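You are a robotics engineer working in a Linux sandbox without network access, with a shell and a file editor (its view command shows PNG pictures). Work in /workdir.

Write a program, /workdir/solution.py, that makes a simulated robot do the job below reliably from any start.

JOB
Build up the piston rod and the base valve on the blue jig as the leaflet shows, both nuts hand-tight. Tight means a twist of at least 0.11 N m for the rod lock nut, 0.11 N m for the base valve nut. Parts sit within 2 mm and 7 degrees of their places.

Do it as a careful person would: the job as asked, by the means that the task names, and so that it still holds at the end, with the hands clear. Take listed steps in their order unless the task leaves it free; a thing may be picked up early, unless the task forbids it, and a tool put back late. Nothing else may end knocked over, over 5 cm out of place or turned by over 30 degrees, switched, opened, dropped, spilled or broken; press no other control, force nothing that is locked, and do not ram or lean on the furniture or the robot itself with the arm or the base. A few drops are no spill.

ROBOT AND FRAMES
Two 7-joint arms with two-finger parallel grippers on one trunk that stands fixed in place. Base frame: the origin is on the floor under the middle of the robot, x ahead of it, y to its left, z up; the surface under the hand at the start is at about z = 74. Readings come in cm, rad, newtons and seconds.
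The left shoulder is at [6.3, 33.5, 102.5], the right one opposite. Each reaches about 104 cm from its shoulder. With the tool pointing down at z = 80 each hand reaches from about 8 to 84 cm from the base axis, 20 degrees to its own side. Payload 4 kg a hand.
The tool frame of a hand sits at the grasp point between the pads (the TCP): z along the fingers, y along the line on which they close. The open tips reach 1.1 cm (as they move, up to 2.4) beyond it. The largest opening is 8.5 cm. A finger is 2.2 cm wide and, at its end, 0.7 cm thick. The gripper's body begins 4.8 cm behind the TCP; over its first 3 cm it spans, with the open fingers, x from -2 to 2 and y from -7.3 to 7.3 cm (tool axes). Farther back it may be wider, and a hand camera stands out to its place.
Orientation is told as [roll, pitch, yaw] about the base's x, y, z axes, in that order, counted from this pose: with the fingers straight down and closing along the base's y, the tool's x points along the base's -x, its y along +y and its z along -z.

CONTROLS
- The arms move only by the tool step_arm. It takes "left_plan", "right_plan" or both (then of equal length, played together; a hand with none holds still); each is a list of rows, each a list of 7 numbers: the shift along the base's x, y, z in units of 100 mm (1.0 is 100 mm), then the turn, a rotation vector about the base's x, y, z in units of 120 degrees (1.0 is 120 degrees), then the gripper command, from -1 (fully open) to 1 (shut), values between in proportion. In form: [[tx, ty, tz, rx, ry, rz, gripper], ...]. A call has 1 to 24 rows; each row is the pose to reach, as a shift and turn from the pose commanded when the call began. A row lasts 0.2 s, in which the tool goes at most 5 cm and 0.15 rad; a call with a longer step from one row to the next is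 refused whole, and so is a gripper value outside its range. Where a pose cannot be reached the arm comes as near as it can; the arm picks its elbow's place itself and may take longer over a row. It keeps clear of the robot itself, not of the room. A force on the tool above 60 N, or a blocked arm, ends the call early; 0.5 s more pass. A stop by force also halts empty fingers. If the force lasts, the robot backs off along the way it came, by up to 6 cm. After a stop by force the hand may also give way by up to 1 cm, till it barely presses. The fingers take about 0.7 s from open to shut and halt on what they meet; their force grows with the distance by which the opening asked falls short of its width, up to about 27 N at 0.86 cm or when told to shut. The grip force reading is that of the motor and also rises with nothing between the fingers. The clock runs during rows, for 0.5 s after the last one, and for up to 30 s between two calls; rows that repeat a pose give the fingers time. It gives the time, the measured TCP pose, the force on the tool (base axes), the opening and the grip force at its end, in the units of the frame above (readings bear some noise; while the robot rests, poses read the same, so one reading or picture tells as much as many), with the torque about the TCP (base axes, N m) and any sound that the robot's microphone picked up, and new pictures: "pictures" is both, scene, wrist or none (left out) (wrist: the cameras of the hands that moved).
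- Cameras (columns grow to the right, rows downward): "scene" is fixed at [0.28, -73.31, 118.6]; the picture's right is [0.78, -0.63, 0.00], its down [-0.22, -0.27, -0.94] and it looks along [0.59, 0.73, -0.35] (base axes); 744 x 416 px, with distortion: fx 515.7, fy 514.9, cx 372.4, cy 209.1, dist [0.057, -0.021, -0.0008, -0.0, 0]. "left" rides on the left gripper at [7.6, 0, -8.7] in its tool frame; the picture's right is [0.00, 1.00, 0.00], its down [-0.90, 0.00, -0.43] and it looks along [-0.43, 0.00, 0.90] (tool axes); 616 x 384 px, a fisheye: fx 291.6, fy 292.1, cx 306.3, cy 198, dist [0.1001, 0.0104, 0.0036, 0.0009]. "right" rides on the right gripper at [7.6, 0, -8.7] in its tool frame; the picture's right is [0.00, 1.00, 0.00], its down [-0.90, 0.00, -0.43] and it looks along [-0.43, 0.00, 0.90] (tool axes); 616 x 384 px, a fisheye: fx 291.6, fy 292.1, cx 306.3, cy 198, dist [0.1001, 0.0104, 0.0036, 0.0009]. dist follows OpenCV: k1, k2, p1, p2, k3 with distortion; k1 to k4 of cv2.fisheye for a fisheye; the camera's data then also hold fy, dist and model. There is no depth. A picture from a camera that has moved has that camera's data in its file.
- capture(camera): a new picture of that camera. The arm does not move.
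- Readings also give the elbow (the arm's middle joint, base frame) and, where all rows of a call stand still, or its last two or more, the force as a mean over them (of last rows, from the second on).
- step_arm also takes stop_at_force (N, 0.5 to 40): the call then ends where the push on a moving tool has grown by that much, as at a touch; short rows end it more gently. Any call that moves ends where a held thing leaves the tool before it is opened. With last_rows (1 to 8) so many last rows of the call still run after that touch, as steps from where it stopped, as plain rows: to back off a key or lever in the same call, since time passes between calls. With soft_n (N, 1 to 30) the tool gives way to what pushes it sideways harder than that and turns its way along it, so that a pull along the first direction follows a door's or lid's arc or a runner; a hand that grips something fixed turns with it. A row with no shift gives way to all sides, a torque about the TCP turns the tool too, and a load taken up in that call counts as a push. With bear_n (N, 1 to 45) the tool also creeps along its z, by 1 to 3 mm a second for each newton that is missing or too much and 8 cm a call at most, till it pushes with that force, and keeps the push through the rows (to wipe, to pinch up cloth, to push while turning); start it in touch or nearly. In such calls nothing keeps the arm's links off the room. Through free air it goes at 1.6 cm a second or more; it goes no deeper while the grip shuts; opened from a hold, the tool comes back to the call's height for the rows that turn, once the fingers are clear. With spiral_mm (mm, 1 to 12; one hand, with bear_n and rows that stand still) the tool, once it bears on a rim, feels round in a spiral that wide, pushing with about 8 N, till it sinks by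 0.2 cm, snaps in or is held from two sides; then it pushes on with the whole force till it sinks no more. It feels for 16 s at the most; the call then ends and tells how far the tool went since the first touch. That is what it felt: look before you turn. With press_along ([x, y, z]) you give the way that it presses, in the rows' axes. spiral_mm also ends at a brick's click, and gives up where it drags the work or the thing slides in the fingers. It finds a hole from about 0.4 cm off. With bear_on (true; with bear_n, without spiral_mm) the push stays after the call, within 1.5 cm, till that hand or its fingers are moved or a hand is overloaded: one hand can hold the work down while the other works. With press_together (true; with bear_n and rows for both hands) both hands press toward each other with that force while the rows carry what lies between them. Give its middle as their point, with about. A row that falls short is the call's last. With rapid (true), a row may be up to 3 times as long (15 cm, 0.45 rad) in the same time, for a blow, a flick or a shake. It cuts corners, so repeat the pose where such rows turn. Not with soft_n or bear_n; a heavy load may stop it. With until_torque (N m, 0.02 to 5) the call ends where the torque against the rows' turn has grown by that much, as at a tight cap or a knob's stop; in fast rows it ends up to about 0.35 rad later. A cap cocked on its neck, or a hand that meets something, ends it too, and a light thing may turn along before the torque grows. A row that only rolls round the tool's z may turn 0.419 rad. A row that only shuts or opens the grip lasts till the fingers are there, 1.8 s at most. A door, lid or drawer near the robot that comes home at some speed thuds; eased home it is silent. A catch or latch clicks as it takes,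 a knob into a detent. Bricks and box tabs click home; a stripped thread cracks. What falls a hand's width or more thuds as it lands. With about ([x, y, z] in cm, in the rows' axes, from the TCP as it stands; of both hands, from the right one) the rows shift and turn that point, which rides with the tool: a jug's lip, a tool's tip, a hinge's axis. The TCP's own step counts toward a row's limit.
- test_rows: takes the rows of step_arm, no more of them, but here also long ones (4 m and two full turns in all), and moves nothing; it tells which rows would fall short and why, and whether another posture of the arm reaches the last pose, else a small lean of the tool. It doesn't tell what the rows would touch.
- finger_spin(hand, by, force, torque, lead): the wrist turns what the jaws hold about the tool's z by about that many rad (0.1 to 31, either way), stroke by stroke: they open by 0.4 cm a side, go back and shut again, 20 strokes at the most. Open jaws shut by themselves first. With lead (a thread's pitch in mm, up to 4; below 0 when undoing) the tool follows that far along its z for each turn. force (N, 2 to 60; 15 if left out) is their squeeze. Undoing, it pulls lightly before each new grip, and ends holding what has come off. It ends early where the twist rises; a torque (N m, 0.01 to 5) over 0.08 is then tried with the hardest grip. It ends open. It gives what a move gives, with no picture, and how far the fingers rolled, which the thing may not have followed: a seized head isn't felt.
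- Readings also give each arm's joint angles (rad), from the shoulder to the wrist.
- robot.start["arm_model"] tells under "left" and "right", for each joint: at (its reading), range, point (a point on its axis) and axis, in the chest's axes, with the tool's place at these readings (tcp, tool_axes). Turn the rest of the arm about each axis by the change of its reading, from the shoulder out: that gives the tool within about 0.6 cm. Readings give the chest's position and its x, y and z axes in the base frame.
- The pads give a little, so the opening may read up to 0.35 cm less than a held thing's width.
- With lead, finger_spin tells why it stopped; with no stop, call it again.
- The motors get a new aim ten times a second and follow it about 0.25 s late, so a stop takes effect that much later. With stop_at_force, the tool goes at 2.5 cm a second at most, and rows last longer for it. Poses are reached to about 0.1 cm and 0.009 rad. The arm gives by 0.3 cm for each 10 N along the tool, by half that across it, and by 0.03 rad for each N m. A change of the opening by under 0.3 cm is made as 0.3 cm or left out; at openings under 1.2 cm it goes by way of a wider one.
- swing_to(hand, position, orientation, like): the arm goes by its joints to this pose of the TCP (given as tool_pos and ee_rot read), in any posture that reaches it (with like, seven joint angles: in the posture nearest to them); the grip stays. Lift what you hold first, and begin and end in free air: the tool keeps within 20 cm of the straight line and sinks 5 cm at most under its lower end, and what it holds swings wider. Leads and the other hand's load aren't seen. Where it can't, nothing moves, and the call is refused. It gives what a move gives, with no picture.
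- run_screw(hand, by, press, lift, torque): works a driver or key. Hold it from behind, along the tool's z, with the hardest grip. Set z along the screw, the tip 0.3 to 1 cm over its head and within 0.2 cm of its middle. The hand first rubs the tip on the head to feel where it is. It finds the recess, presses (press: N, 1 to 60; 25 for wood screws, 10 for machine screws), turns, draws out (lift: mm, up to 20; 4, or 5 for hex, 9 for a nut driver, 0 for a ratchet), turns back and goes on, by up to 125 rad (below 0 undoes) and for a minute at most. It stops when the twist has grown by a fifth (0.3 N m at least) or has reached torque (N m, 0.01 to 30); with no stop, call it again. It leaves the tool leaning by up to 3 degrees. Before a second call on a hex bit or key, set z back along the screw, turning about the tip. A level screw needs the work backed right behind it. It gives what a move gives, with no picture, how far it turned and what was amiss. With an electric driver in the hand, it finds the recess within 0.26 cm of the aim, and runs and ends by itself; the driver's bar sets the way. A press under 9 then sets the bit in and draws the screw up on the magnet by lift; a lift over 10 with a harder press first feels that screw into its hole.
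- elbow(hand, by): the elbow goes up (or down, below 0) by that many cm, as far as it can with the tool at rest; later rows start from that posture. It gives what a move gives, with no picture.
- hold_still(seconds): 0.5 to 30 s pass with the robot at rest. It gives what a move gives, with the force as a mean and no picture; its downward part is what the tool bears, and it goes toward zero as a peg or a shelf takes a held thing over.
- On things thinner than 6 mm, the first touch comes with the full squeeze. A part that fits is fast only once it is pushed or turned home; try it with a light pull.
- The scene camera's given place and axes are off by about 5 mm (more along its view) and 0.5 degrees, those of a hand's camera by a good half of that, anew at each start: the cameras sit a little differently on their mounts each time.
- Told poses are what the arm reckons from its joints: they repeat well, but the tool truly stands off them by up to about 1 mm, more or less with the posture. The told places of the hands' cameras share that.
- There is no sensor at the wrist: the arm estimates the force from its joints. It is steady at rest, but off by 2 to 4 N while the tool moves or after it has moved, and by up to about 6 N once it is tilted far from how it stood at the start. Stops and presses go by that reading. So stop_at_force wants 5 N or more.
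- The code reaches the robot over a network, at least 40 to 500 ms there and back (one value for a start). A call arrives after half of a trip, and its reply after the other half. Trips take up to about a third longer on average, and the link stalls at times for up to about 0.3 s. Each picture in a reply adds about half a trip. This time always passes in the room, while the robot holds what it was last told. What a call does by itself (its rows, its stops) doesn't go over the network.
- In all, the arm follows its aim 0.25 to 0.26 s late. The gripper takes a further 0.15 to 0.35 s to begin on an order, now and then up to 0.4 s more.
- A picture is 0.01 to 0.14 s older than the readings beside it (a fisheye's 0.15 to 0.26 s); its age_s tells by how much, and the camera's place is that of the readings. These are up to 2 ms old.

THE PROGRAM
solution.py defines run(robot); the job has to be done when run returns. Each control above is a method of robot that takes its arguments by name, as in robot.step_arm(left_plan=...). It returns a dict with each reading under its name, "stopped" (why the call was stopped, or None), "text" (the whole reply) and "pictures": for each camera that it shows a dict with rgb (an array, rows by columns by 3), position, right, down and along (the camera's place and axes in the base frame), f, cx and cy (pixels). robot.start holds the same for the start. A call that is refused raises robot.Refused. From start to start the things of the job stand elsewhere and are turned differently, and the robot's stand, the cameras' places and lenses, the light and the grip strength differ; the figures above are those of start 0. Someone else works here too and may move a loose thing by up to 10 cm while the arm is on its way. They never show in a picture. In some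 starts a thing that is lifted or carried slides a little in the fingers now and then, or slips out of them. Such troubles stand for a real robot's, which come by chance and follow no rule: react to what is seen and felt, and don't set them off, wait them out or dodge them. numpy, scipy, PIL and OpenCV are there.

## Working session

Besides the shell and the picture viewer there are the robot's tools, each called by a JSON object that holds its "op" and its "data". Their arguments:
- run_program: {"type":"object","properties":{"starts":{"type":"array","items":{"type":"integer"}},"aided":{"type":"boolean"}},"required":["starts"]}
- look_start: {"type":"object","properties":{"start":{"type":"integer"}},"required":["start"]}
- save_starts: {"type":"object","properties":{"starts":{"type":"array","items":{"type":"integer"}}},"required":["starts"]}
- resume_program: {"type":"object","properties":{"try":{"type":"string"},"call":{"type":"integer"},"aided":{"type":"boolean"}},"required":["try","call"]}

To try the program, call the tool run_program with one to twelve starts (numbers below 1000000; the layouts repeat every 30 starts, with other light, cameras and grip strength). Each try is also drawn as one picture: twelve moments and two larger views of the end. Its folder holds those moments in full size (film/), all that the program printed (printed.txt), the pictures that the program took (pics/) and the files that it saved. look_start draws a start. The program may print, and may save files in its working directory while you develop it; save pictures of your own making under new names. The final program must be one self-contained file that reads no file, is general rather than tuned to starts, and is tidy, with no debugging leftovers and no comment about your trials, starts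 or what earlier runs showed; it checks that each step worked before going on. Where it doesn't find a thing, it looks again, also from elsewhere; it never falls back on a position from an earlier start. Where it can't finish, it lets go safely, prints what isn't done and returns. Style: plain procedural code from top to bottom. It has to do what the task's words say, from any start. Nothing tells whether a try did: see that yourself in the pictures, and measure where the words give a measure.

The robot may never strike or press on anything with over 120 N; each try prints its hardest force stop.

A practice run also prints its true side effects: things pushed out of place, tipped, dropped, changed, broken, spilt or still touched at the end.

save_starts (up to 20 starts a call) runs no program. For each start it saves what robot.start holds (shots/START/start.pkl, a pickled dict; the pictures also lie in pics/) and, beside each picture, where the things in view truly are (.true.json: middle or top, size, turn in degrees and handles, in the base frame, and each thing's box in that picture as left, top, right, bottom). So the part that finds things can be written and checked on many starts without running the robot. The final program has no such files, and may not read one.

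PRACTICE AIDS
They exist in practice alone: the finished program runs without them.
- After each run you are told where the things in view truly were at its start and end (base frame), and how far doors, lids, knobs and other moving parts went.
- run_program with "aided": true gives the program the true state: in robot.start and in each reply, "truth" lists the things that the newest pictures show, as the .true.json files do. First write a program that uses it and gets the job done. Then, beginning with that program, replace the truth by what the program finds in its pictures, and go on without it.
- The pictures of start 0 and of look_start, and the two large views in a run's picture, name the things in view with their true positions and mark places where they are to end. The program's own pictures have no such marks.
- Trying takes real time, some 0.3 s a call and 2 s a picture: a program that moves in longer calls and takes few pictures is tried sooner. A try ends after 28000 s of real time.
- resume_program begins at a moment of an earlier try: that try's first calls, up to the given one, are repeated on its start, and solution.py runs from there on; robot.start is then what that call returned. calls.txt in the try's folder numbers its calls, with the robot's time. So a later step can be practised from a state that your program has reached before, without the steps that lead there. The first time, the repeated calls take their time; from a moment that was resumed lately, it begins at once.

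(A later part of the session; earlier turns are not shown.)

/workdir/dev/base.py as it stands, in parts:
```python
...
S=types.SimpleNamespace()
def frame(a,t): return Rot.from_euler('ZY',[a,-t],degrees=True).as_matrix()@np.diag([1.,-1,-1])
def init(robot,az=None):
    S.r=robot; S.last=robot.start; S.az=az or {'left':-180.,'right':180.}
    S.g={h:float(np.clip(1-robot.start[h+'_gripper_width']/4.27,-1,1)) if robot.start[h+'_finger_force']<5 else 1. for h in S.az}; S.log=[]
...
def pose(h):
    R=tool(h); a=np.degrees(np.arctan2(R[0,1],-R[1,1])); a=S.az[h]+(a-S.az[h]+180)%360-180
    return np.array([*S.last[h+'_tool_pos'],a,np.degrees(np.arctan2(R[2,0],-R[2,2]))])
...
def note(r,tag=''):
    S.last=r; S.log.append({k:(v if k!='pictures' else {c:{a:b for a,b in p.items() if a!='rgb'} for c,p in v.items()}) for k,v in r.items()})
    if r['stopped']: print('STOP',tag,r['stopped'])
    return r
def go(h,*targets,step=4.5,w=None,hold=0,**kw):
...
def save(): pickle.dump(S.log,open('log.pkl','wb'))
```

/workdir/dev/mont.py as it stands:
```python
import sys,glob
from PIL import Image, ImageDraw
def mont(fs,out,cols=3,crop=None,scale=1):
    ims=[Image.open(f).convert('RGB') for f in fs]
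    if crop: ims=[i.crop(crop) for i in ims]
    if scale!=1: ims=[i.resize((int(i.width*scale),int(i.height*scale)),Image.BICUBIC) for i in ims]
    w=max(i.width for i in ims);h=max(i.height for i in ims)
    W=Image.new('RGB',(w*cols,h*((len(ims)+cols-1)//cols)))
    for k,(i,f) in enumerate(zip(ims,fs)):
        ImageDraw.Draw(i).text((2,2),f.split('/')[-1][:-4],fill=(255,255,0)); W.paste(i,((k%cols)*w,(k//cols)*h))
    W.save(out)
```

```bash
cd /workdir; sed -E 's/ q \[[^]]*\]//; s/"(left|right) joints allow[^"]*"//; s/ T \[[^]]*\]//' runs/007_start0/printed.txt | cut -c1-330
```

```text
== foam
 settled 2 [ 0.02  0.04  0.02 -0.07 -0.01]
grip left t 19.8 [ 70.22  11.24  76.69 -60.14  37.99] F [3.4, 1.7, -0.6] w 2.95 15.2 []
lifted left t 21.9 [ 70.25  11.14  78.63 -60.07  37.99] F [3.8, 0.3, -1.1] w 2.92 14.2 []
 settled 2 [-0.01 -0.07 -0.01  0.32 -0.07]
over left t 30.8 [ 59.7    8.06  97.54 -60.15  38.33] F [1.4, 1.6, -0.6] w 2.92 14.2 []
entered left t 34.7 [ 59.75   8.09  96.14 -60.16  38.1 ] F [2.1, 2.9, -0.8] w 2.92 14.2 []
STOP  stopped in row 10 (left hand): the force on the tool changed by as much as was asked; the commanded pose now lies on the row's line, as far along as the tool got
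short left [ 59.75   8.02  85.55 -60.01  38.  ] [ 0.03 -0.03  6.59 -0.23 -0.19]
down left t 37.6 [ 59.78   7.99  92.14 -60.23  37.82] F [2.8, 1.7, -0.6] w 3.31 22.8 [, "stopped in row 10 (left hand): the force on the tool changed by as much as was asked; the commanded pose now lies on the row's line, as far along as the tool got"]
open left t 39.0 [ 59.78   7.99  92.15 -60.23  37.82] F [2.7, 1.7, -0.5] w 4.63 0.0 [, 'heard: thud']
[('foam buffer', [60.0, 7.5, 79.5], 0)]
== cap
 settled 1 [ 0.03 -0.03 -0.02  0.09 -0.41]
grip left t 49.7 [ 55.96  27.71  76.58 -40.03  38.1 ] F [2.2, 0.7, -1.1] w 4.28 19.8 []
lifted left t 51.8 [ 55.9   27.78  78.56 -40.03  38.1 ] F [2.6, 2.5, -0.6] w 4.28 26.3 []
 settled 2 [-0.07 -0.04  0.06 -0.08 -0.07]
over left t 61.2 [ 59.89   7.91  97.44 -60.08  37.93] F [4.1, 1.7, -0.5] w 4.28 26.4 []
entered left t 65.1 [ 59.78   7.98  96.1  -59.69  37.87] F [0.6, 2.6, -2.0] w 4.28 26.4 []
down left t 71.5 [ 59.8    7.98  85.01 -60.05  37.99] F [2.9, 0.9, -0.5] w 4.28 26.4 []
open left t 73.4 [ 59.82   7.94  85.03 -60.09  37.99] F [3.1, 1.1, -0.5] w 5.56 0.0 []
[('foam buffer', [60.0, 7.5, 79.5], 0), ('striker cap', [60.0, 7.5, 81.3], 0)]
== seal
 settled 2 [-0.06  0.02  0.05  0.1  -0.24]
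grip left t 87.2 [ 47.19  29.55  76.65 -59.93  37.99] F [4.6, 3.5, -0.3] w 3.12 12.8 []
lifted left t 89.5 [ 47.12  29.56  78.64 -59.95  38.22] F [2.8, 3.4, -0.3] w 3.12 12.9 []
 settled 2 [-0.02 -0.02 -0.01  0.27 -0.07]
over left t 99.4 [ 59.77   8.    97.51 -60.32  37.87] F [1.9, 2.3, -1.2] w 3.12 13.1 []
entered left t 103.3 [ 59.83   8.05  96.16 -59.9   37.99] F [4.3, 2.3, -0.1] w 3.6 24.2 []
down left t 109.8 [ 59.74   8.    84.98 -59.9   38.04] F [3.9, 1.6, -1.8] w 3.6 24.5 []
open left t 111.7 [ 59.76   7.99  85.05 -59.98  37.99] F [3.2, 2.1, -1.9] w 4.8 0.0 []
[('foam buffer', [60.0, 7.5, 79.5], 0), ('striker cap', [60.0, 7.5, 81.3], 0), ('rod seal', [60.0, 7.6, 82.2], 0)]
== bush
 settled 0 [-0.01 -0.03  0.    0.02 -0.01]
grip left t 121.4 [ 49.46  16.23  77.46 -59.88  37.93] F [2.2, 1.7, 0.5] w 2.88 27.3 []
lifted left t 123.5 [ 49.35  16.27  79.26 -59.93  38.1 ] F [2.1, 3.1, -1.1] w 2.88 26.4 []
 settled 2 [ 0.03  0.03 -0.05  0.12 -0.01]
over left t 132.6 [ 59.77   8.07  98.23 -59.88  37.99] F [3.4, 1.4, -1.0] w 2.88 27.0 []
entered left t 136.4 [ 59.69   8.01  96.93 -60.32  38.22] F [2.4, 2.7, -1.2] w 2.88 26.4 []
STOP  stopped in row 11 (left hand): the force on the tool changed by as much as was asked; the commanded pose now lies on the row's line, as far along as the tool got
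short left [ 59.74   8.04  86.26 -60.    38.  ] [-0.01 -0.02  6.55 -0.22 -0.01]
down left t 139.5 [ 59.73   8.02  92.81 -60.22  37.99] F [2.6, 2.2, -3.0] w 2.88 26.7 [, "stopped in row 11 (left hand): the force on the tool changed by as much as was asked; the commanded pose now lies on the row's line, as far along as the tool got"]
open left t 141.3 [ 59.74   8.02  92.93 -60.22  37.99] F [2.3, 1.3, -1.4] w 4.04 0.1 []
[('foam buffer', [60.0, 7.5, 79.5], 0), ('striker cap', [60.0, 7.5, 81.3], 0), ('rod seal', [60.0, 7.6, 82.2], 0), ('guide bush', [60.0, 7.5, 83.7], 0)]
== bumper
 settled 2 [-0.    0.04 -0.09  0.27 -0.07]
grip left t 155.3 [ 48.34   0.54  76.75 -60.21  38.1 ] F [2.1, 2.7, -2.5] w 2.48 23.5 []
lifted left t 157.3 [ 48.43   0.5   78.77 -60.13  37.87] F [-0.1, 2.3, 0.2] w 2.48 23.6 []
 settled 1 [-0.01 -0.03 -0.02 -0.01  0.1 ]
over left t 166.4 [ 59.73   8.02  97.63 -60.01  38.1 ] F [2.8, 3.2, -2.7] w 2.48 23.7 []
entered left t 170.5 [ 59.69   8.18  96.21 -59.95  37.93] F [2.0, 3.1, -1.3] w 2.48 24.2 []
down left t 175.0 [ 59.7    8.06  87.63 -59.97  37.7 ] F [3.1, 5.3, -1.4] w 2.48 23.6 []
open left t 177.6 [ 59.67   8.04  87.59 -60.05  37.82] F [1.6, 3.3, 0.4] w 3.72 0.0 []
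[('foam buffer', [60.0, 7.5, 79.5], 0), ('striker cap', [60.0, 7.5, 81.3], 0), ('rod seal', [60.0, 7.6, 82.2], 0), ('guide bush', [60.0, 7.5, 83.7], 0), ('rebound bumper', [60.0, 7.5, 85.2], 0)]
== collar
 settled 1 [ 0.    0.    0.   -0.36  0.39]
grip left t 188.8 [ 73.68  19.81  76.78 -39.84  37.93] F [0.9, 1.8, -1.1] w 2.71 22.4 []
lifted left t 190.8 [ 73.66  19.83  78.7  -39.84  37.93] F [3.4, 0.9, -0.1] w 2.71 22.9 []
 settled 2 [-0.01  0.05  0.01  0.03 -0.07]
over left t 202.0 [ 59.77   8.04  97.53 -60.09  38.39] F [2.3, 2.8, -0.8] w 2.71 22.3 []
entered left t 205.8 [ 59.78   7.99  96.24 -60.08  37.87] F [0.8, 2.7, 0.2] w 2.71 22.0 []
down left t 209.9 [ 59.71   8.03  88.74 -60.08  37.87] F [1.2, 2.8, 0.1] w 2.71 22.6 []
open left t 212.1 [ 59.7    8.02  88.74 -60.08  37.87] F [1.1, 3.1, 0.1] w 3.96 0.1 []
[('foam buffer', [60.0, 7.5, 79.5], 0), ('striker cap', [60.0, 7.5, 81.3], 0), ('rod seal', [60.0, 7.6, 82.2], 0), ('guide bush', [60.0, 7.5, 83.7], 0), ('rebound bumper', [60.0, 7.5, 85.2], 0), ('spring collar', [60.0, 7.5, 86.1], 0)]
```

```bash
cd /workdir/dev
python3 -c "
from mont import *
fs=sorted(glob.glob('../runs/007_start0/pics/0*_left.png')+glob.glob('../runs/007_start0/pics/1*_left.png'))[1:]
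fs=[f for i,f in enumerate(fs) if i%5 in (1,2,4)]
fs=fs[0::3]+fs[1::3]+fs[2::3]
mont(fs,'/tmp/a.png',cols=6,crop=(226,160,386,320),scale=2)
print(sorted(glob.glob('../runs/007_start0/pics/*_scene.png')))
mont(sorted(glob.glob('../runs/007_start0/pics/*_scene.png'))[2:4],'/tmp/b.png',cols=2,crop=(220,60,460,280),scale=3)
"
```

```text
['../runs/007_start0/pics/000_scene.png', '../runs/007_start0/pics/046_scene.png', '../runs/007_start0/pics/070_scene.png', '../runs/007_start0/pics/088_scene.png', '../runs/007_start0/pics/107_scene.png', '../runs/007_start0/pics/125_scene.png']
```

View /tmp/a.png

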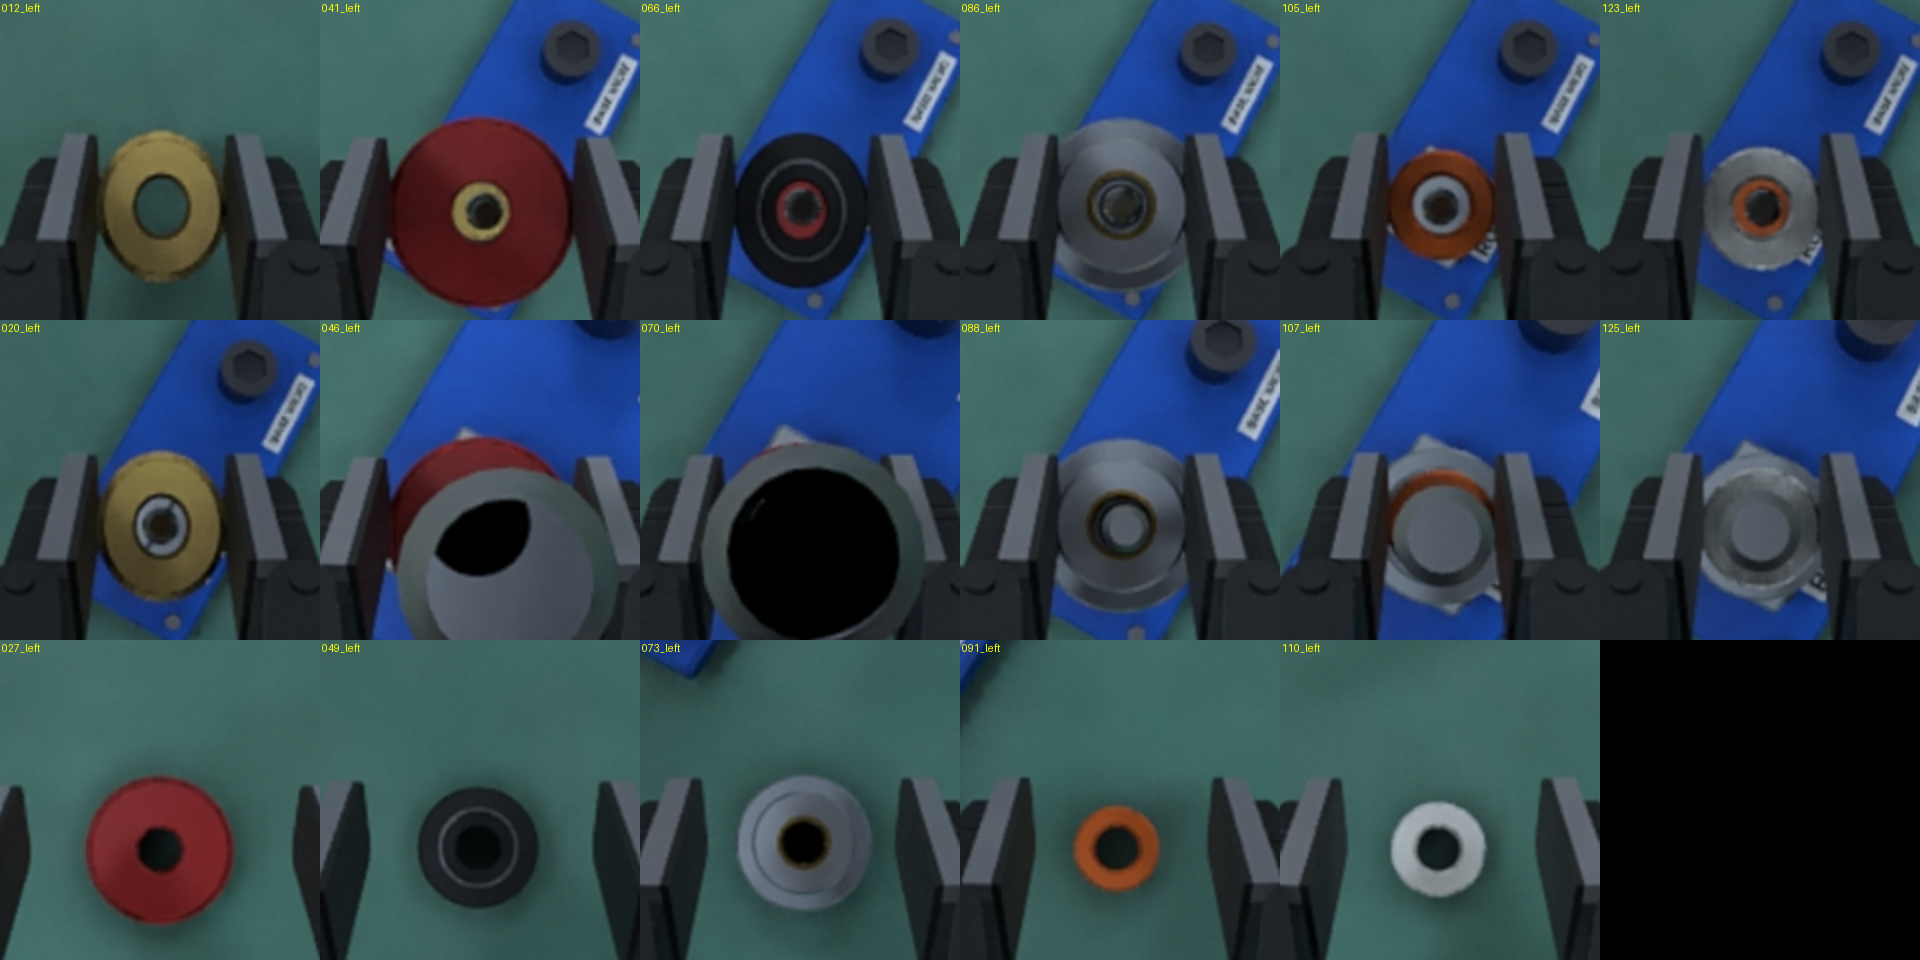

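View /tmp/b.png

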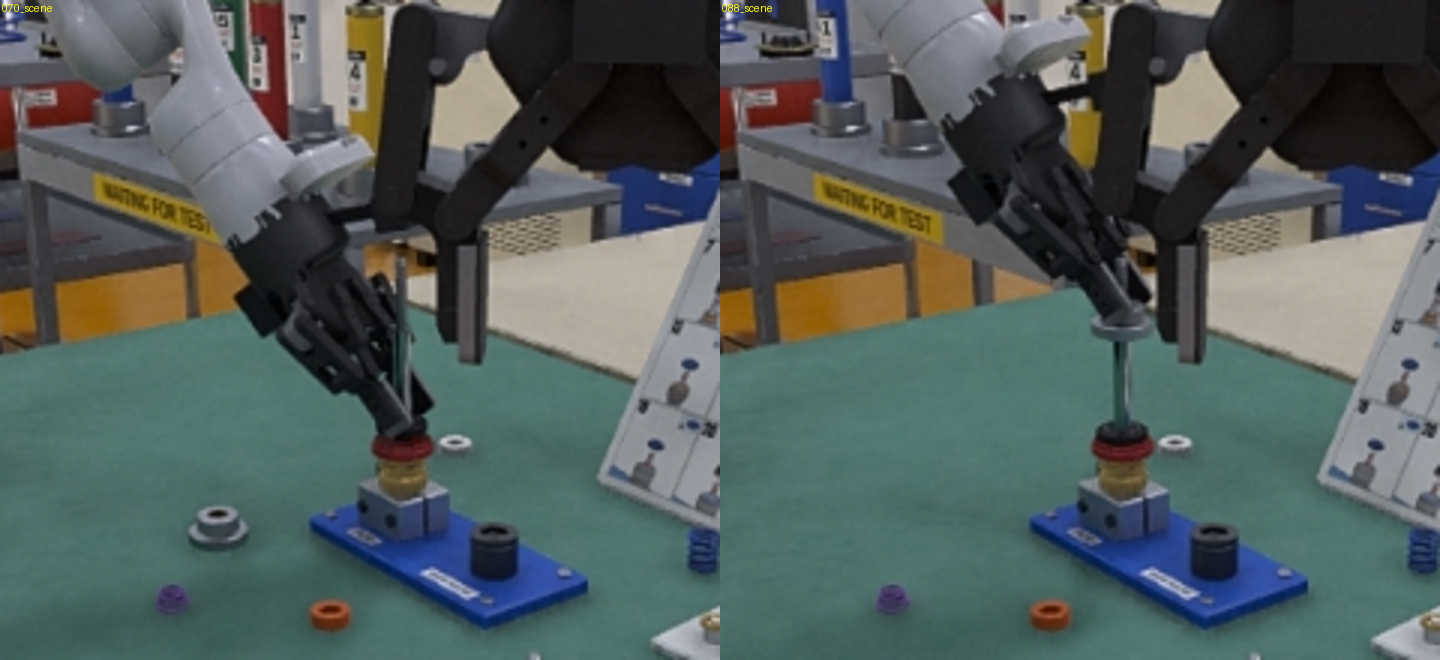

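```bash
cd /workdir; grep -n " 1[78][0-9]\.[0-9] s" runs/007_start0/calls.txt | head -8
cat >> dev/base.py <<'EOF'
def tipz(w): return 1.1-4.4+np.sqrt(5.749**2-(w/2-0.57)**2)
def at(p,a,t,w): return np.r_[np.array(p,float)-frame(a,t)@[-1.1 if t>10 else 0,0,tipz(w)],a,t]
def settle(h,q):
    for k in range(3):
        if np.abs(pose(h)[:3]-q[:3]).max()<.035: break
        go(h,q)
def show(h,tag=''):
    r=S.last; print(tag,h[0],r['clock'],pose(h).round(2),'F',r[h+'_ft_force'],'T',r[h+'_wrist_torque'],'w',r[h+'_gripper_width'],r[h+'_finger_force'],[l for l in r['text'].split('\n') if not l.startswith(('left_','right_','chest','clock','left joints','right joints','stopped in'))])
def pick(h,xy,z,w,a,t=38):
    q=at([*xy,z],a,t,w); cur=pose(h)
    go(h,[*cur[:2],max(cur[2],100),*cur[3:]],[*q[:2],100,a,t],q+[0,0,5,0,0],w=w+1.6,hold=1,pictures='wrist')
    go(h,q+[0,0,.5,0,0],step=1.5); go(h,q,step=.2); settle(h,q)
    go(h,q,w=max(0,w-1),hold=1); show(h,'grip')
    go(h,q+[0,0,2,0,0],step=.5,hold=2,pictures='wrist')
    go(h,[*q[:2],102,a,t])
def put(h,xy,tip,zrel,lift,w,a,t=38):
    q=at([*xy,tip+lift+.4],a,t,w)
    go(h,[*q[:2],102,a,t],q,step=3); settle(h,q)
    go(h,q,hold=1,pictures='wrist')
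    go(h,q-[0,0,min(1.4,tip+.4-zrel),0,0],step=.1,stop_at_force=7); show(h,'entered')
    if S.last['stopped']:
        go(h,q,pictures='wrist'); raise SystemExit
    q=at([*xy,zrel+lift],a,t,w)
    for k in range(3):
        go(h,q,step=.4,stop_at_force=10); show(h,'down')
        if not S.last['stopped']: break
    q=pose(h)
    go(h,q,w=w+1.2,hold=2)
    go(h,q-np.r_[5*np.cos(np.radians(a)),5*np.sin(np.radians(a)),-1,0,0],step=1.5,pictures='wrist')
    print([(t['name'],t['centre'],t['tilt']) for t in S.last['truth'] if np.hypot(t['centre'][0]-xy[0],t['centre'][1]-xy[1])<2][-2:])
def park(h):
    s=1 if h=='left' else -1; cur=pose(h)
    go(h,[*cur[:2],max(cur[2],102),*cur[3:]],[36,s*42,104,-s*45,10])
np.set_printoptions(suppress=True,linewidth=200)
EOF
cat dev/base.py > solution.py; cat >> solution.py <<'EOF'
def run(robot):
    init(robot,{'left':-60,'right':45}); rod=(60.04,7.52)
    park('left')
    print('== spring'); pick('right',(73.3,-8.8),74.3,2.2,10); put('right',rod,94.5,86,.3,2.2,60); park('right')
    print('== collar'); pick('left',(74.1,19.4),74.15,2.8,-40); put('left',rod,94.5,88.6,.15,2.8,-60); park('left')
    for name,xy,z,lift,w,a,zrel in [('stop',(65.6,-28.8),75.9,-.4,2.3,10,90.2),('small',(64.9,-17.6),75.9,-.4,1.9,10,90.7),('large',(70.5,-17.3),75.9,-.4,2.7,10,90.6),('piston',(51.7,-25.6),74,.15,3.2,30,90.8),('large',(70.8,-22.9),75.9,-.4,2.7,10,92.7),('small',(65.3,-23.2),75.9,-.4,1.9,10,92.9),('sleeve',(55.2,-15.2),74,.15,1.8,100,92.7)]:
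        print('==',name)
        if name=='piston':
            go('right',[45,-25,102,90,0],pictures='wrist'); xy=[t['centre'][:2] for t in S.last['truth'] if t['name']=='banded piston'][0]
        pick('right',xy,z+lift,w,a); put('right',rod,94.5,zrel,lift,w,60)
    park('right')
    save()
EOF
```

```text
84:84 170.5 s step_arm
85:85 175.0 s step_arm
86:86 177.6 s step_arm
87:87 179.2 s step_arm
88:88 182.8 s step_arm
89:89 184.5 s step_arm
90:90 186.0 s step_arm
91:91 187.0 s step_arm
```

{"op": "resume_program", "data": {"try": "runs/007_start0", "call": 87, "aided": true}}

```text
start 0: the program ran to its end; ended at 492 s after 151 calls; force stops 0; side effects: none; picture: runs/008_start0/film.png
truly, at the start (base frame, cm): foam buffer middle [70.5, 10.7, 75.3], turned 53.0 degrees; striker cap middle [56.3, 27.4, 74.5], turned 1.0 degrees; rod seal middle [47.4, 29.1, 74.4], turned 149.0 degrees; guide bush middle [49.7, 15.7, 75.0], turned -166.0 degrees; rebound bumper middle [48.7, 0.0, 74.5], turned 120.0 degrees; top-out spring middle [73.3, -8.8, 75.3], turned -150.0 degrees; spring collar middle [74.1, 19.4, 74.4], turned 91.0 degrees; stop plate middle [65.6, -28.8, 76.1], turned -86.0 degrees; small valve disc middle [64.9, -17.6, 76.0], turned -86.0 degrees; large valve disc middle [70.5, -17.3, 76.0], turned -86.0 degrees; banded piston middle [51.7, -25.6, 74.7], turned -132.0 degrees; large valve disc middle [70.8, -22.9, 76.0], turned -86.0 degrees; small valve disc middle [65.3, -23.2, 76.0], turned -86.0 degrees; spacer sleeve middle [55.2, -15.2, 74.5], turned 101.0 degrees; valve body middle [43.4, -32.6, 74.5], turned -36.0 degrees; large valve disc middle [71.2, -28.4, 76.0], turned -86.0 degrees
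truly, at the end (base frame, cm): foam buffer middle [60.0, 7.5, 79.5], turned 48.0 degrees; striker cap middle [60.0, 7.5, 81.3], turned -15.0 degrees; rod seal middle [60.0, 7.6, 82.2], turned 148.0 degrees; guide bush middle [60.0, 7.5, 83.7], turned -164.0 degrees; rebound bumper middle [60.0, 7.5, 85.2], turned 119.0 degrees; top-out spring middle [59.9, 7.6, 86.9], turned -106.0 degrees; spring collar middle [60.0, 7.5, 88.6], turned 73.0 degrees; stop plate middle [60.0, 7.5, 89.9], turned -32.0 degrees; small valve disc middle [60.0, 7.5, 90.3], turned -40.0 degrees; large valve disc middle [60.0, 7.6, 90.5], turned -40.0 degrees; banded piston middle [60.0, 7.5, 91.4], turned -102.0 degrees; large valve disc middle [60.0, 7.5, 92.3], turned -34.0 degrees; small valve disc middle [60.0, 7.5, 92.5], turned -39.0 degrees; spacer sleeve middle [60.0, 7.5, 93.2], turned 61.0 degrees; valve body middle [43.4, -32.6, 74.5], turned -36.0 degrees; large valve disc middle [71.2, -28.4, 76.0], turned -86.0 degrees
stop plate', [60.0, 7.5, 89.9], 2)]
== small
grip r 305.2 [ 64.29 -17.69  78.16  10.05  37.99] F [-0.5, -0.2, 0.7] T [0.19, -0.37, 0.04] w 1.88 21.6 []
entered r 319.3 [59.71  7.03 95.66 60.19 38.04] F [-2.1, 2.0, 0.6] T [-0.2, -0.4, -0.16] w 1.88 22.2 []
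down r 321.6 [59.71  6.96 92.89 60.19 38.04] F [-1.0, 1.5, -0.1] T [-0.01, -0.39, -0.14] w 1.88 21.9 []
[('stop plate', [60.0, 7.5, 89.9], 2), ('small valve disc', [60.0, 7.5, 90.3], 2)]
== large
grip r 334.5 [ 69.89 -17.45  78.09  10.    38.22] F [-0.1, 1.2, 0.4] T [0.07, -0.2, -0.1] w 2.68 23.9 []
entered r 351.4 [59.71  7.03 95.68 60.09 37.99] F [-0.6, 2.8, -0.5] T [-0.12, -0.32, -0.13] w 2.68 23.9 []
down r 353.9 [59.77  7.01 92.79 60.02 37.99] F [-1.5, 1.8, -0.1] T [-0.07, -0.42, -0.18] w 2.68 23.4 []
[('small valve disc', [60.0, 7.5, 90.3], 3), ('large valve disc', [60.0, 7.6, 90.6], 3)]
== piston
grip r 372.8 [ 51.17 -25.85  76.75  29.94  38.1 ] F [-0.6, 0.2, 3.0] T [-0.02, -0.34, -0.28] w 3.12 23.5 []
entered r 390.1 [59.75  7.04 96.21 60.08 37.7 ] F [-1.1, 2.2, -0.9] T [-0.09, -0.35, -0.06] w 3.12 23.6 []
down r 392.4 [59.77  7.01 93.45 59.97 38.27] F [-2.0, 1.5, 0.1] T [-0.17, -0.47, -0.3] w 3.12 23.5 []
[('large valve disc', [60.0, 7.6, 90.5], 3), ('banded piston', [60.0, 7.5, 91.4], 3)]
== large
grip r 408.5 [ 70.22 -22.99  78.06   9.9   37.93] F [-1.4, 1.5, -0.2] T [-0.07, -0.37, -0.17] w 2.68 24.8 []
entered r 425.1 [59.74  6.94 95.68 60.19 38.1 ] F [-1.2, 0.5, 0.7] T [0.04, -0.24, -0.03] w 2.68 24.6 []
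down r 426.6 [59.75  6.99 94.89 60.19 38.1 ] F [-1.6, 2.9, 0.5] T [-0.28, -0.34, -0.15] w 2.68 25.1 []
[('banded piston', [60.0, 7.5, 91.4], 3), ('large valve disc', [60.0, 7.5, 92.3], 3)]
== small
grip r 440.5 [ 64.68 -23.31  78.12  10.22  37.7 ] F [-0.7, 1.8, -0.1] T [-0.08, -0.28, -0.21] w 1.88 22.5 []
entered r 455.6 [59.65  7.   95.78 60.21 38.1 ] F [0.9, 2.8, 1.2] T [0.0, -0.35, -0.1] w 1.88 22.2 []
down r 457.6 [59.69  7.02 95.07 60.19 38.1 ] F [-1.5, 1.9, 0.3] T [-0.1, -0.38, -0.24] w 1.88 22.8 []
[('large valve disc', [60.0, 7.5, 92.3], 2), ('small valve disc', [60.0, 7.5, 92.5], 2)]
== sleeve
grip r 469.8 [ 55.34 -15.89  76.74 100.3   37.99] F [0.3, 1.3, 0.8] T [-0.1, -0.15, 0.05] w 1.8 25.1 []
entered r 483.2 [59.7   6.96 96.32 60.06 37.87] F [-2.8, -0.6, 1.0] T [-0.08, -0.3, -0.05] w 1.8 24.5 []
down r 484.6 [59.71  6.91 95.43 60.07 37.93] F [-3.2, -1.0, 2.3] T [-0.1, -0.35, -0.14] w 1.8 24.7 []
[('small valve disc', [60.0, 7.5, 92.5], 2), ('spacer sleeve', [60.0, 7.5, 93.2], 2)]
```

```bash
cd /workdir; cat runs/008*/printed.txt | cut -c1-260; tail -1 runs/008*/calls.txt
```

```text
== spring
grip r 196.1 [72.74 -8.85 76.84  9.93 37.7 ] F [-1.3, 0.7, 0.0] T [0.03, -0.42, -0.09] w 2.16 23.2 []
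entered r 212.0 [59.73  7.02 96.4  60.27 38.1 ] F [-1.6, 2.1, 0.2] T [-0.2, -0.24, -0.2] w 2.16 22.6 []
down r 216.7 [59.77  6.98 88.92 59.75 38.1 ] F [-1.0, 1.7, -0.6] T [0.02, -0.31, -0.13] w 2.16 22.7 []
[('rebound bumper', [60.0, 7.5, 85.2], 0), ('top-out spring', [59.9, 7.6, 87.0], 0)]
== collar
grip l 236.1 [ 73.64  19.82  76.79 -40.12  37.82] F [2.9, 3.2, -1.5] T [-0.51, 0.19, -0.42] w 2.71 22.7 []
entered l 251.3 [ 59.78   8.    96.17 -60.11  38.22] F [2.4, 1.1, 1.6] T [-0.05, 0.23, -0.07] w 2.71 22.7 []
down l 254.8 [ 59.7    8.11  91.31 -60.19  37.99] F [2.7, 1.7, -0.9] T [-0.34, 0.15, -0.27] w 2.71 22.7 []
[('top-out spring', [59.9, 7.6, 86.9], 0), ('spring collar', [60.0, 7.5, 88.6], 0)]
== stop
grip r 270.3 [ 65.02 -28.9   78.07   9.67  37.82] F [-0.9, 0.9, 0.6] T [0.05, -0.28, -0.11] w 2.28 24.8 []
entered r 287.3 [59.72  6.97 95.73 59.75 37.99] F [-1.4, 2.8, 1.6] T [-0.43, -0.37, -0.19] w 2.28 24.5 []
down r 290.0 [59.74  6.97 92.34 60.27 37.99] F [-1.6, 1.9, 1.0] T [-0.23, -0.33, -0.17] w 2.28 24.8 []
[('spring collar', [60.0, 7.5, 88.6], 0), ('stop plate', [60.0, 7.5, 89.9], 2)]
== small
grip r 305.2 [ 64.29 -17.69  78.16  10.05  37.99] F [-0.5, -0.2, 0.7] T [0.19, -0.37, 0.04] w 1.88 21.6 []
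entered r 319.3 [59.71  7.03 95.66 60.19 38.04] F [-2.1, 2.0, 0.6] T [-0.2, -0.4, -0.16] w 1.88 22.2 []
down r 321.6 [59.71  6.96 92.89 60.19 38.04] F [-1.0, 1.5, -0.1] T [-0.01, -0.39, -0.14] w 1.88 21.9 []
[('stop plate', [60.0, 7.5, 89.9], 2), ('small valve disc', [60.0, 7.5, 90.3], 2)]
== large
grip r 334.5 [ 69.89 -17.45  78.09  10.    38.22] F [-0.1, 1.2, 0.4] T [0.07, -0.2, -0.1] w 2.68 23.9 []
entered r 351.4 [59.71  7.03 95.68 60.09 37.99] F [-0.6, 2.8, -0.5] T [-0.12, -0.32, -0.13] w 2.68 23.9 []
down r 353.9 [59.77  7.01 92.79 60.02 37.99] F [-1.5, 1.8, -0.1] T [-0.07, -0.42, -0.18] w 2.68 23.4 []
[('small valve disc', [60.0, 7.5, 90.3], 3), ('large valve disc', [60.0, 7.6, 90.6], 3)]
== piston
grip r 372.8 [ 51.17 -25.85  76.75  29.94  38.1 ] F [-0.6, 0.2, 3.0] T [-0.02, -0.34, -0.28] w 3.12 23.5 []
entered r 390.1 [59.75  7.04 96.21 60.08 37.7 ] F [-1.1, 2.2, -0.9] T [-0.09, -0.35, -0.06] w 3.12 23.6 []
down r 392.4 [59.77  7.01 93.45 59.97 38.27] F [-2.0, 1.5, 0.1] T [-0.17, -0.47, -0.3] w 3.12 23.5 []
[('large valve disc', [60.0, 7.6, 90.5], 3), ('banded piston', [60.0, 7.5, 91.4], 3)]
== large
grip r 408.5 [ 70.22 -22.99  78.06   9.9   37.93] F [-1.4, 1.5, -0.2] T [-0.07, -0.37, -0.17] w 2.68 24.8 []
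entered r 425.1 [59.74  6.94 95.68 60.19 38.1 ] F [-1.2, 0.5, 0.7] T [0.04, -0.24, -0.03] w 2.68 24.6 []
down r 426.6 [59.75  6.99 94.89 60.19 38.1 ] F [-1.6, 2.9, 0.5] T [-0.28, -0.34, -0.15] w 2.68 25.1 []
[('banded piston', [60.0, 7.5, 91.4], 3), ('large valve disc', [60.0, 7.5, 92.3], 3)]
== small
grip r 440.5 [ 64.68 -23.31  78.12  10.22  37.7 ] F [-0.7, 1.8, -0.1] T [-0.08, -0.28, -0.21] w 1.88 22.5 []
entered r 455.6 [59.65  7.   95.78 60.21 38.1 ] F [0.9, 2.8, 1.2] T [0.0, -0.35, -0.1] w 1.88 22.2 []
down r 457.6 [59.69  7.02 95.07 60.19 38.1 ] F [-1.5, 1.9, 0.3] T [-0.1, -0.38, -0.24] w 1.88 22.8 []
[('large valve disc', [60.0, 7.5, 92.3], 2), ('small valve disc', [60.0, 7.5, 92.5], 2)]
== sleeve
grip r 469.8 [ 55.34 -15.89  76.74 100.3   37.99] F [0.3, 1.3, 0.8] T [-0.1, -0.15, 0.05] w 1.8 25.1 []
entered r 483.2 [59.7   6.96 96.32 60.06 37.87] F [-2.8, -0.6, 1.0] T [-0.08, -0.3, -0.05] w 1.8 24.5 []
down r 484.6 [59.71  6.91 95.43 60.07 37.93] F [-3.2, -1.0, 2.3] T [-0.1, -0.35, -0.14] w 1.8 24.7 []
[('small valve disc', [60.0, 7.5, 92.5], 2), ('spacer sleeve', [60.0, 7.5, 93.2], 2)]
238 491.5 s step_arm
```

```bash
cd /workdir
cat dev/base.py > solution.py; cat >> solution.py <<'EOF'
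def run(robot):
    init(robot,{'left':-45,'right':45}); rod=(60.04,7.52); h='left'
    pick(h,(66.74,18.79),74.2,1.7,0,0)
    q=at([*rod,94.5+.2+.5],-60,0,1.7)
    go(h,[*q[:2],102,-60,0],q,step=3); settle(h,q)
    go(h,q,hold=1,pictures='both'); show(h,'over')
    go(h,q-[0,0,1.2,0,0],step=.05,stop_at_force=5,pictures='both'); show(h,'touch')
    for k in range(8):
        r=note(robot.finger_spin(hand=h,by=6.28,lead=1.25,torque=.16)); show(h,'spin'); print(r[h+'_joint angles'])
        note(robot.capture(camera=h)) if 0 else robot.capture(camera=h)
        if r['stopped']: break
    go(h,pose(h)+[0,0,4,0,0],w=4,pictures='both')
    print([(t['name'],t['centre'],t['tilt']) for t in S.last['truth']])
    save()
EOF
```

```text
(no output)
```

{"op": "resume_program", "data": {"try": "runs/008_start0", "call": 238, "aided": true}}

```text
start 0: the program ran to its end; ended at 725 s after 27 calls; force stops 0; side effects: none; picture: runs/009_start0/film.png
truly, at the start (base frame, cm): foam buffer middle [70.5, 10.7, 75.3], turned 53.0 degrees; striker cap middle [56.3, 27.4, 74.5], turned 1.0 degrees; rod seal middle [47.4, 29.1, 74.4], turned 149.0 degrees; guide bush middle [49.7, 15.7, 75.0], turned -166.0 degrees; rebound bumper middle [48.7, 0.0, 74.5], turned 120.0 degrees; top-out spring middle [73.3, -8.8, 75.3], turned -150.0 degrees; spring collar middle [74.1, 19.4, 74.4], turned 91.0 degrees; stop plate middle [65.6, -28.8, 76.1], turned -86.0 degrees; small valve disc middle [64.9, -17.6, 76.0], turned -86.0 degrees; large valve disc middle [70.5, -17.3, 76.0], turned -86.0 degrees; banded piston middle [51.7, -25.6, 74.7], turned -132.0 degrees; large valve disc middle [70.8, -22.9, 76.0], turned -86.0 degrees; small valve disc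 middle [65.3, -23.2, 76.0], turned -86.0 degrees; spacer sleeve middle [55.2, -15.2, 74.5], turned 101.0 degrees; valve body middle [43.4, -32.6, 74.5], turned -36.0 degrees; large valve disc middle [71.2, -28.4, 76.0], turned -86.0 degrees
truly, at the end (base frame, cm): foam buffer middle [60.0, 7.5, 79.5], turned 48.0 degrees; striker cap middle [60.0, 7.5, 81.3], turned -15.0 degrees; rod seal middle [60.0, 7.6, 82.2], turned 148.0 degrees; guide bush middle [60.0, 7.5, 83.7], turned -164.0 degrees; rebound bumper middle [60.0, 7.5, 85.2], turned 119.0 degrees; top-out spring middle [59.9, 7.6, 86.9], turned -106.0 degrees; spring collar middle [60.0, 7.5, 88.6], turned 73.0 degrees; stop plate middle [60.0, 7.5, 89.9], turned -32.0 degrees; banded piston middle [60.0, 7.5, 91.4], turned -102.0 degrees; large valve disc middle [60.0, 7.5, 92.3], turned -34.0 degrees; small valve disc middle [60.0, 7.5, 92.6], turned -40.0 degrees; spacer sleeve middle [60.1, 7.5, 93.2], turned 60.0 degrees; valve body middle [43.4, -32.6, 74.5], turned -36.0 degrees; large valve disc middle [71.2, -28.4, 76.0], turned -86.0 degrees; cone spring middle [42.0, 8.4, 74.6], turned -28.0 degrees; valve bolt middle [50.8, -17.1, 76.1], turned 130.0 degrees
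grip l 503.7 [66.71 18.78 76.59 -0.38  0.23] F [1.6, 0.0, -1.2] T [0.07, 0.13, -0.01] w 1.73 25.1 []
over l 516.3 [ 60.11   7.44  97.71 -60.31   0.17] F [1.8, 2.8, -3.1] T [-0.35, 0.21, 0.02] w 1.73 25.4 []
STOP  stopped in row 14 (left hand): the force on the tool changed by as much as was asked; the commanded pose now lies on the row's line, as far along as the tool got
short left [ 60.05   7.51  96.64 -60.05   0.03] [-0.05  0.01  0.39 -0.26  0.09]
touch l 520.4 [ 60.     7.52  97.03 -60.31   0.11] F [0.4, 0.9, -0.2] T [-0.05, 0.13, -0.01] w 1.68 25.4 []
spin l 552.3 [ 60.01   7.54  96.94 -59.97  -0.29] F [1.4, 0.4, 0.1] T [-0.06, 0.18, 0.04] w 2.64 0.1 ['fingers rolled: 6.283', 'strokes: 4']
[0.424, 0.756, -0.04, 0.984, 0.033, 1.403, 0.588]
spin l 585.1 [ 60.08   7.61  96.79 -60.14  -0.57] F [1.0, 1.9, -1.0] T [-0.13, 0.09, 0.02] w 2.64 0.0 ['fingers rolled: 6.283', 'strokes: 4']
[0.394, 0.768, -0.103, 0.97, 0.077, 1.417, 0.567]
spin l 618.2 [ 60.01   7.52  96.6  -60.08  -0.92] F [0.7, 1.1, -1.7] T [-0.19, 0.01, -0.02] w 2.64 0.0 ['fingers rolled: 6.283', 'strokes: 4']
[0.386, 0.771, -0.134, 0.972, 0.103, 1.417, 0.55]
spin l 650.9 [ 59.99   7.58  96.52 -59.91  -0.97] F [0.9, 1.2, -0.1] T [-0.18, 0.19, -0.03] w 2.64 0.0 ['fingers rolled: 6.283', 'strokes: 4']
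[0.382, 0.771, -0.147, 0.976, 0.115, 1.414, 0.539]
spin l 684.0 [ 60.01   7.51  96.35 -59.91  -1.49] F [0.8, 1.0, -1.0] T [-0.14, 0.2, -0.07] w 2.64 0.0 ['fingers rolled: 6.283', 'strokes: 4']
[0.382, 0.78, -0.152, 0.963, 0.124, 1.426, 0.534]
STOP  the twist at the wrist rose to the torque asked for
spin l 722.3 [ 60.03   7.47  96.24 -64.38  -1.49] F [1.0, 1.9, 0.7] T [-0.19, 0.16, 0.02] w 2.64 0.0 ['fingers rolled: 5.184', 'strokes: 6', 'stopped: the twist at the wrist rose to the torque asked for']
[0.374, 0.782, -0.175, 0.965, 0.141, 1.422, 0.602]
[('foam buffer', [60.0, 7.5, 79.5], 0), ('striker cap', [60.0, 7.5, 81.3], 0), ('rod seal', [60.0, 7.6, 82.2], 0), ('guide bush', [60.0, 7.5, 83.7], 0), ('rebound bumper', [60.0, 7.5, 85.2], 0), ('top-out spring', [59.9, 7.6, 86.9], 0), ('spring collar', [60.0, 7.5, 88.6], 0), ('stop plate', [60.0, 7.5, 89.9], 0), ('banded piston', [60.0, 7.5, 91.4], 0), ('large valve disc', [60.0, 7.5, 92.3], 0), ('small valve disc', [60.0, 7.5, 92.6], 0), ('spacer sleeve', [60.1, 7.5, 93.2], 0), ('valve body', [43.4, -32.6, 74.5], 0), ('large valve disc', [71.2, -28.4, 76.0], 0), ('cone spring', [42.0, 8.4, 74.6], 0), ('valve bolt', [50.8, -17.1, 76.1], 0)]
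```

```bash
cd /workdir; cat runs/009*/printed.txt | cut -c1-460 | head -24; tail -25 runs/009*/calls.txt; ls runs/009*/pics/*.png | tail -20
```

```text
grip l 503.7 [66.71 18.78 76.59 -0.38  0.23] F [1.6, 0.0, -1.2] T [0.07, 0.13, -0.01] w 1.73 25.1 []
over l 516.3 [ 60.11   7.44  97.71 -60.31   0.17] F [1.8, 2.8, -3.1] T [-0.35, 0.21, 0.02] w 1.73 25.4 []
STOP  stopped in row 14 (left hand): the force on the tool changed by as much as was asked; the commanded pose now lies on the row's line, as far along as the tool got
short left [ 60.05   7.51  96.64 -60.05   0.03] [-0.05  0.01  0.39 -0.26  0.09]
touch l 520.4 [ 60.     7.52  97.03 -60.31   0.11] F [0.4, 0.9, -0.2] T [-0.05, 0.13, -0.01] w 1.68 25.4 []
spin l 552.3 [ 60.01   7.54  96.94 -59.97  -0.29] F [1.4, 0.4, 0.1] T [-0.06, 0.18, 0.04] w 2.64 0.1 ['fingers rolled: 6.283', 'strokes: 4']
[0.424, 0.756, -0.04, 0.984, 0.033, 1.403, 0.588]
spin l 585.1 [ 60.08   7.61  96.79 -60.14  -0.57] F [1.0, 1.9, -1.0] T [-0.13, 0.09, 0.02] w 2.64 0.0 ['fingers rolled: 6.283', 'strokes: 4']
[0.394, 0.768, -0.103, 0.97, 0.077, 1.417, 0.567]
spin l 618.2 [ 60.01   7.52  96.6  -60.08  -0.92] F [0.7, 1.1, -1.7] T [-0.19, 0.01, -0.02] w 2.64 0.0 ['fingers rolled: 6.283', 'strokes: 4']
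[0.386, 0.771, -0.134, 0.972, 0.103, 1.417, 0.55]
spin l 650.9 [ 59.99   7.58  96.52 -59.91  -0.97] F [0.9, 1.2, -0.1] T [-0.18, 0.19, -0.03] w 2.64 0.0 ['fingers rolled: 6.283', 'strokes: 4']
[0.382, 0.771, -0.147, 0.976, 0.115, 1.414, 0.539]
spin l 684.0 [ 60.01   7.51  96.35 -59.91  -1.49] F [0.8, 1.0, -1.0] T [-0.14, 0.2, -0.07] w 2.64 0.0 ['fingers rolled: 6.283', 'strokes: 4']
[0.382, 0.78, -0.152, 0.963, 0.124, 1.426, 0.534]
STOP  the twist at the wrist rose to the torque asked for
spin l 722.3 [ 60.03   7.47  96.24 -64.38  -1.49] F [1.0, 1.9, 0.7] T [-0.19, 0.16, 0.02] w 2.64 0.0 ['fingers rolled: 5.184', 'strokes: 6', 'stopped: the twist at the wrist rose to the torque asked for']
[0.374, 0.782, -0.175, 0.965, 0.141, 1.422, 0.602]
[('foam buffer', [60.0, 7.5, 79.5], 0), ('striker cap', [60.0, 7.5, 81.3], 0), ('rod seal', [60.0, 7.6, 82.2], 0), ('guide bush', [60.0, 7.5, 83.7], 0), ('rebound bumper', [60.0, 7.5, 85.2], 0), ('top-out spring', [59.9, 7.6, 86.9], 0), ('spring collar', [60.0, 7.5, 88.6], 0), ('stop plate', [60.0, 7.5, 89.9], 0), ('banded piston', [60.0, 7.5, 91.4], 0), ('large valve disc', [60.0, 7.5, 92.3], 0), ('small valve disc', [60.0, 7.5, 92.6], 0), ('spacer sleeve
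241 499.1 s step_arm
242 500.3 s step_arm
243 501.4 s step_arm
244 502.4 s step_arm
245 503.7 s step_arm
246 506.1 s step_arm
247 509.1 s step_arm
248 512.9 s step_arm
249 513.9 s step_arm
250 515.1 s step_arm
251 516.3 s step_arm
252 520.4 s step_arm
253 552.3 s finger_spin
254 552.7 s capture
255 585.1 s finger_spin
256 585.5 s capture
257 618.2 s finger_spin
258 618.5 s capture
259 650.9 s finger_spin
260 651.3 s capture
261 684.0 s finger_spin
262 684.3 s capture
263 722.3 s finger_spin
264 722.7 s capture
265 724.4 s step_arm
runs/009_start0/pics/285_left.png
runs/009_start0/pics/292_left.png
runs/009_start0/pics/297_left.png
runs/009_start0/pics/297_scene.png
runs/009_start0/pics/301_left.png
runs/009_start0/pics/304_left.png
runs/009_start0/pics/307_left.png
runs/009_start0/pics/310_left.png
runs/009_start0/pics/312_left.png
runs/009_start0/pics/315_left.png
runs/009_start0/pics/316_left.png
runs/009_start0/pics/316_scene.png
```

```bash
cd /workdir/dev
python3 -c "
from mont import *
fs=['../runs/009_start0/pics/%s_left.png'%k for k in ('285','292','297','301','307','315')]
mont(fs,'/tmp/a.png',cols=3,crop=(236,170,376,310),scale=4)
im=Image.open('/tmp/a.png'); W=Image.new('RGB',(im.width+360,im.height)); W.paste(im,(0,0)); W.paste(Image.open('../runs/009_start0/pics/316_scene.png').crop((325,100,385,260)).resize((360,960),Image.BICUBIC),(im.width,0)); W.save('/tmp/a.png')
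"
```

```text
(no output)
```

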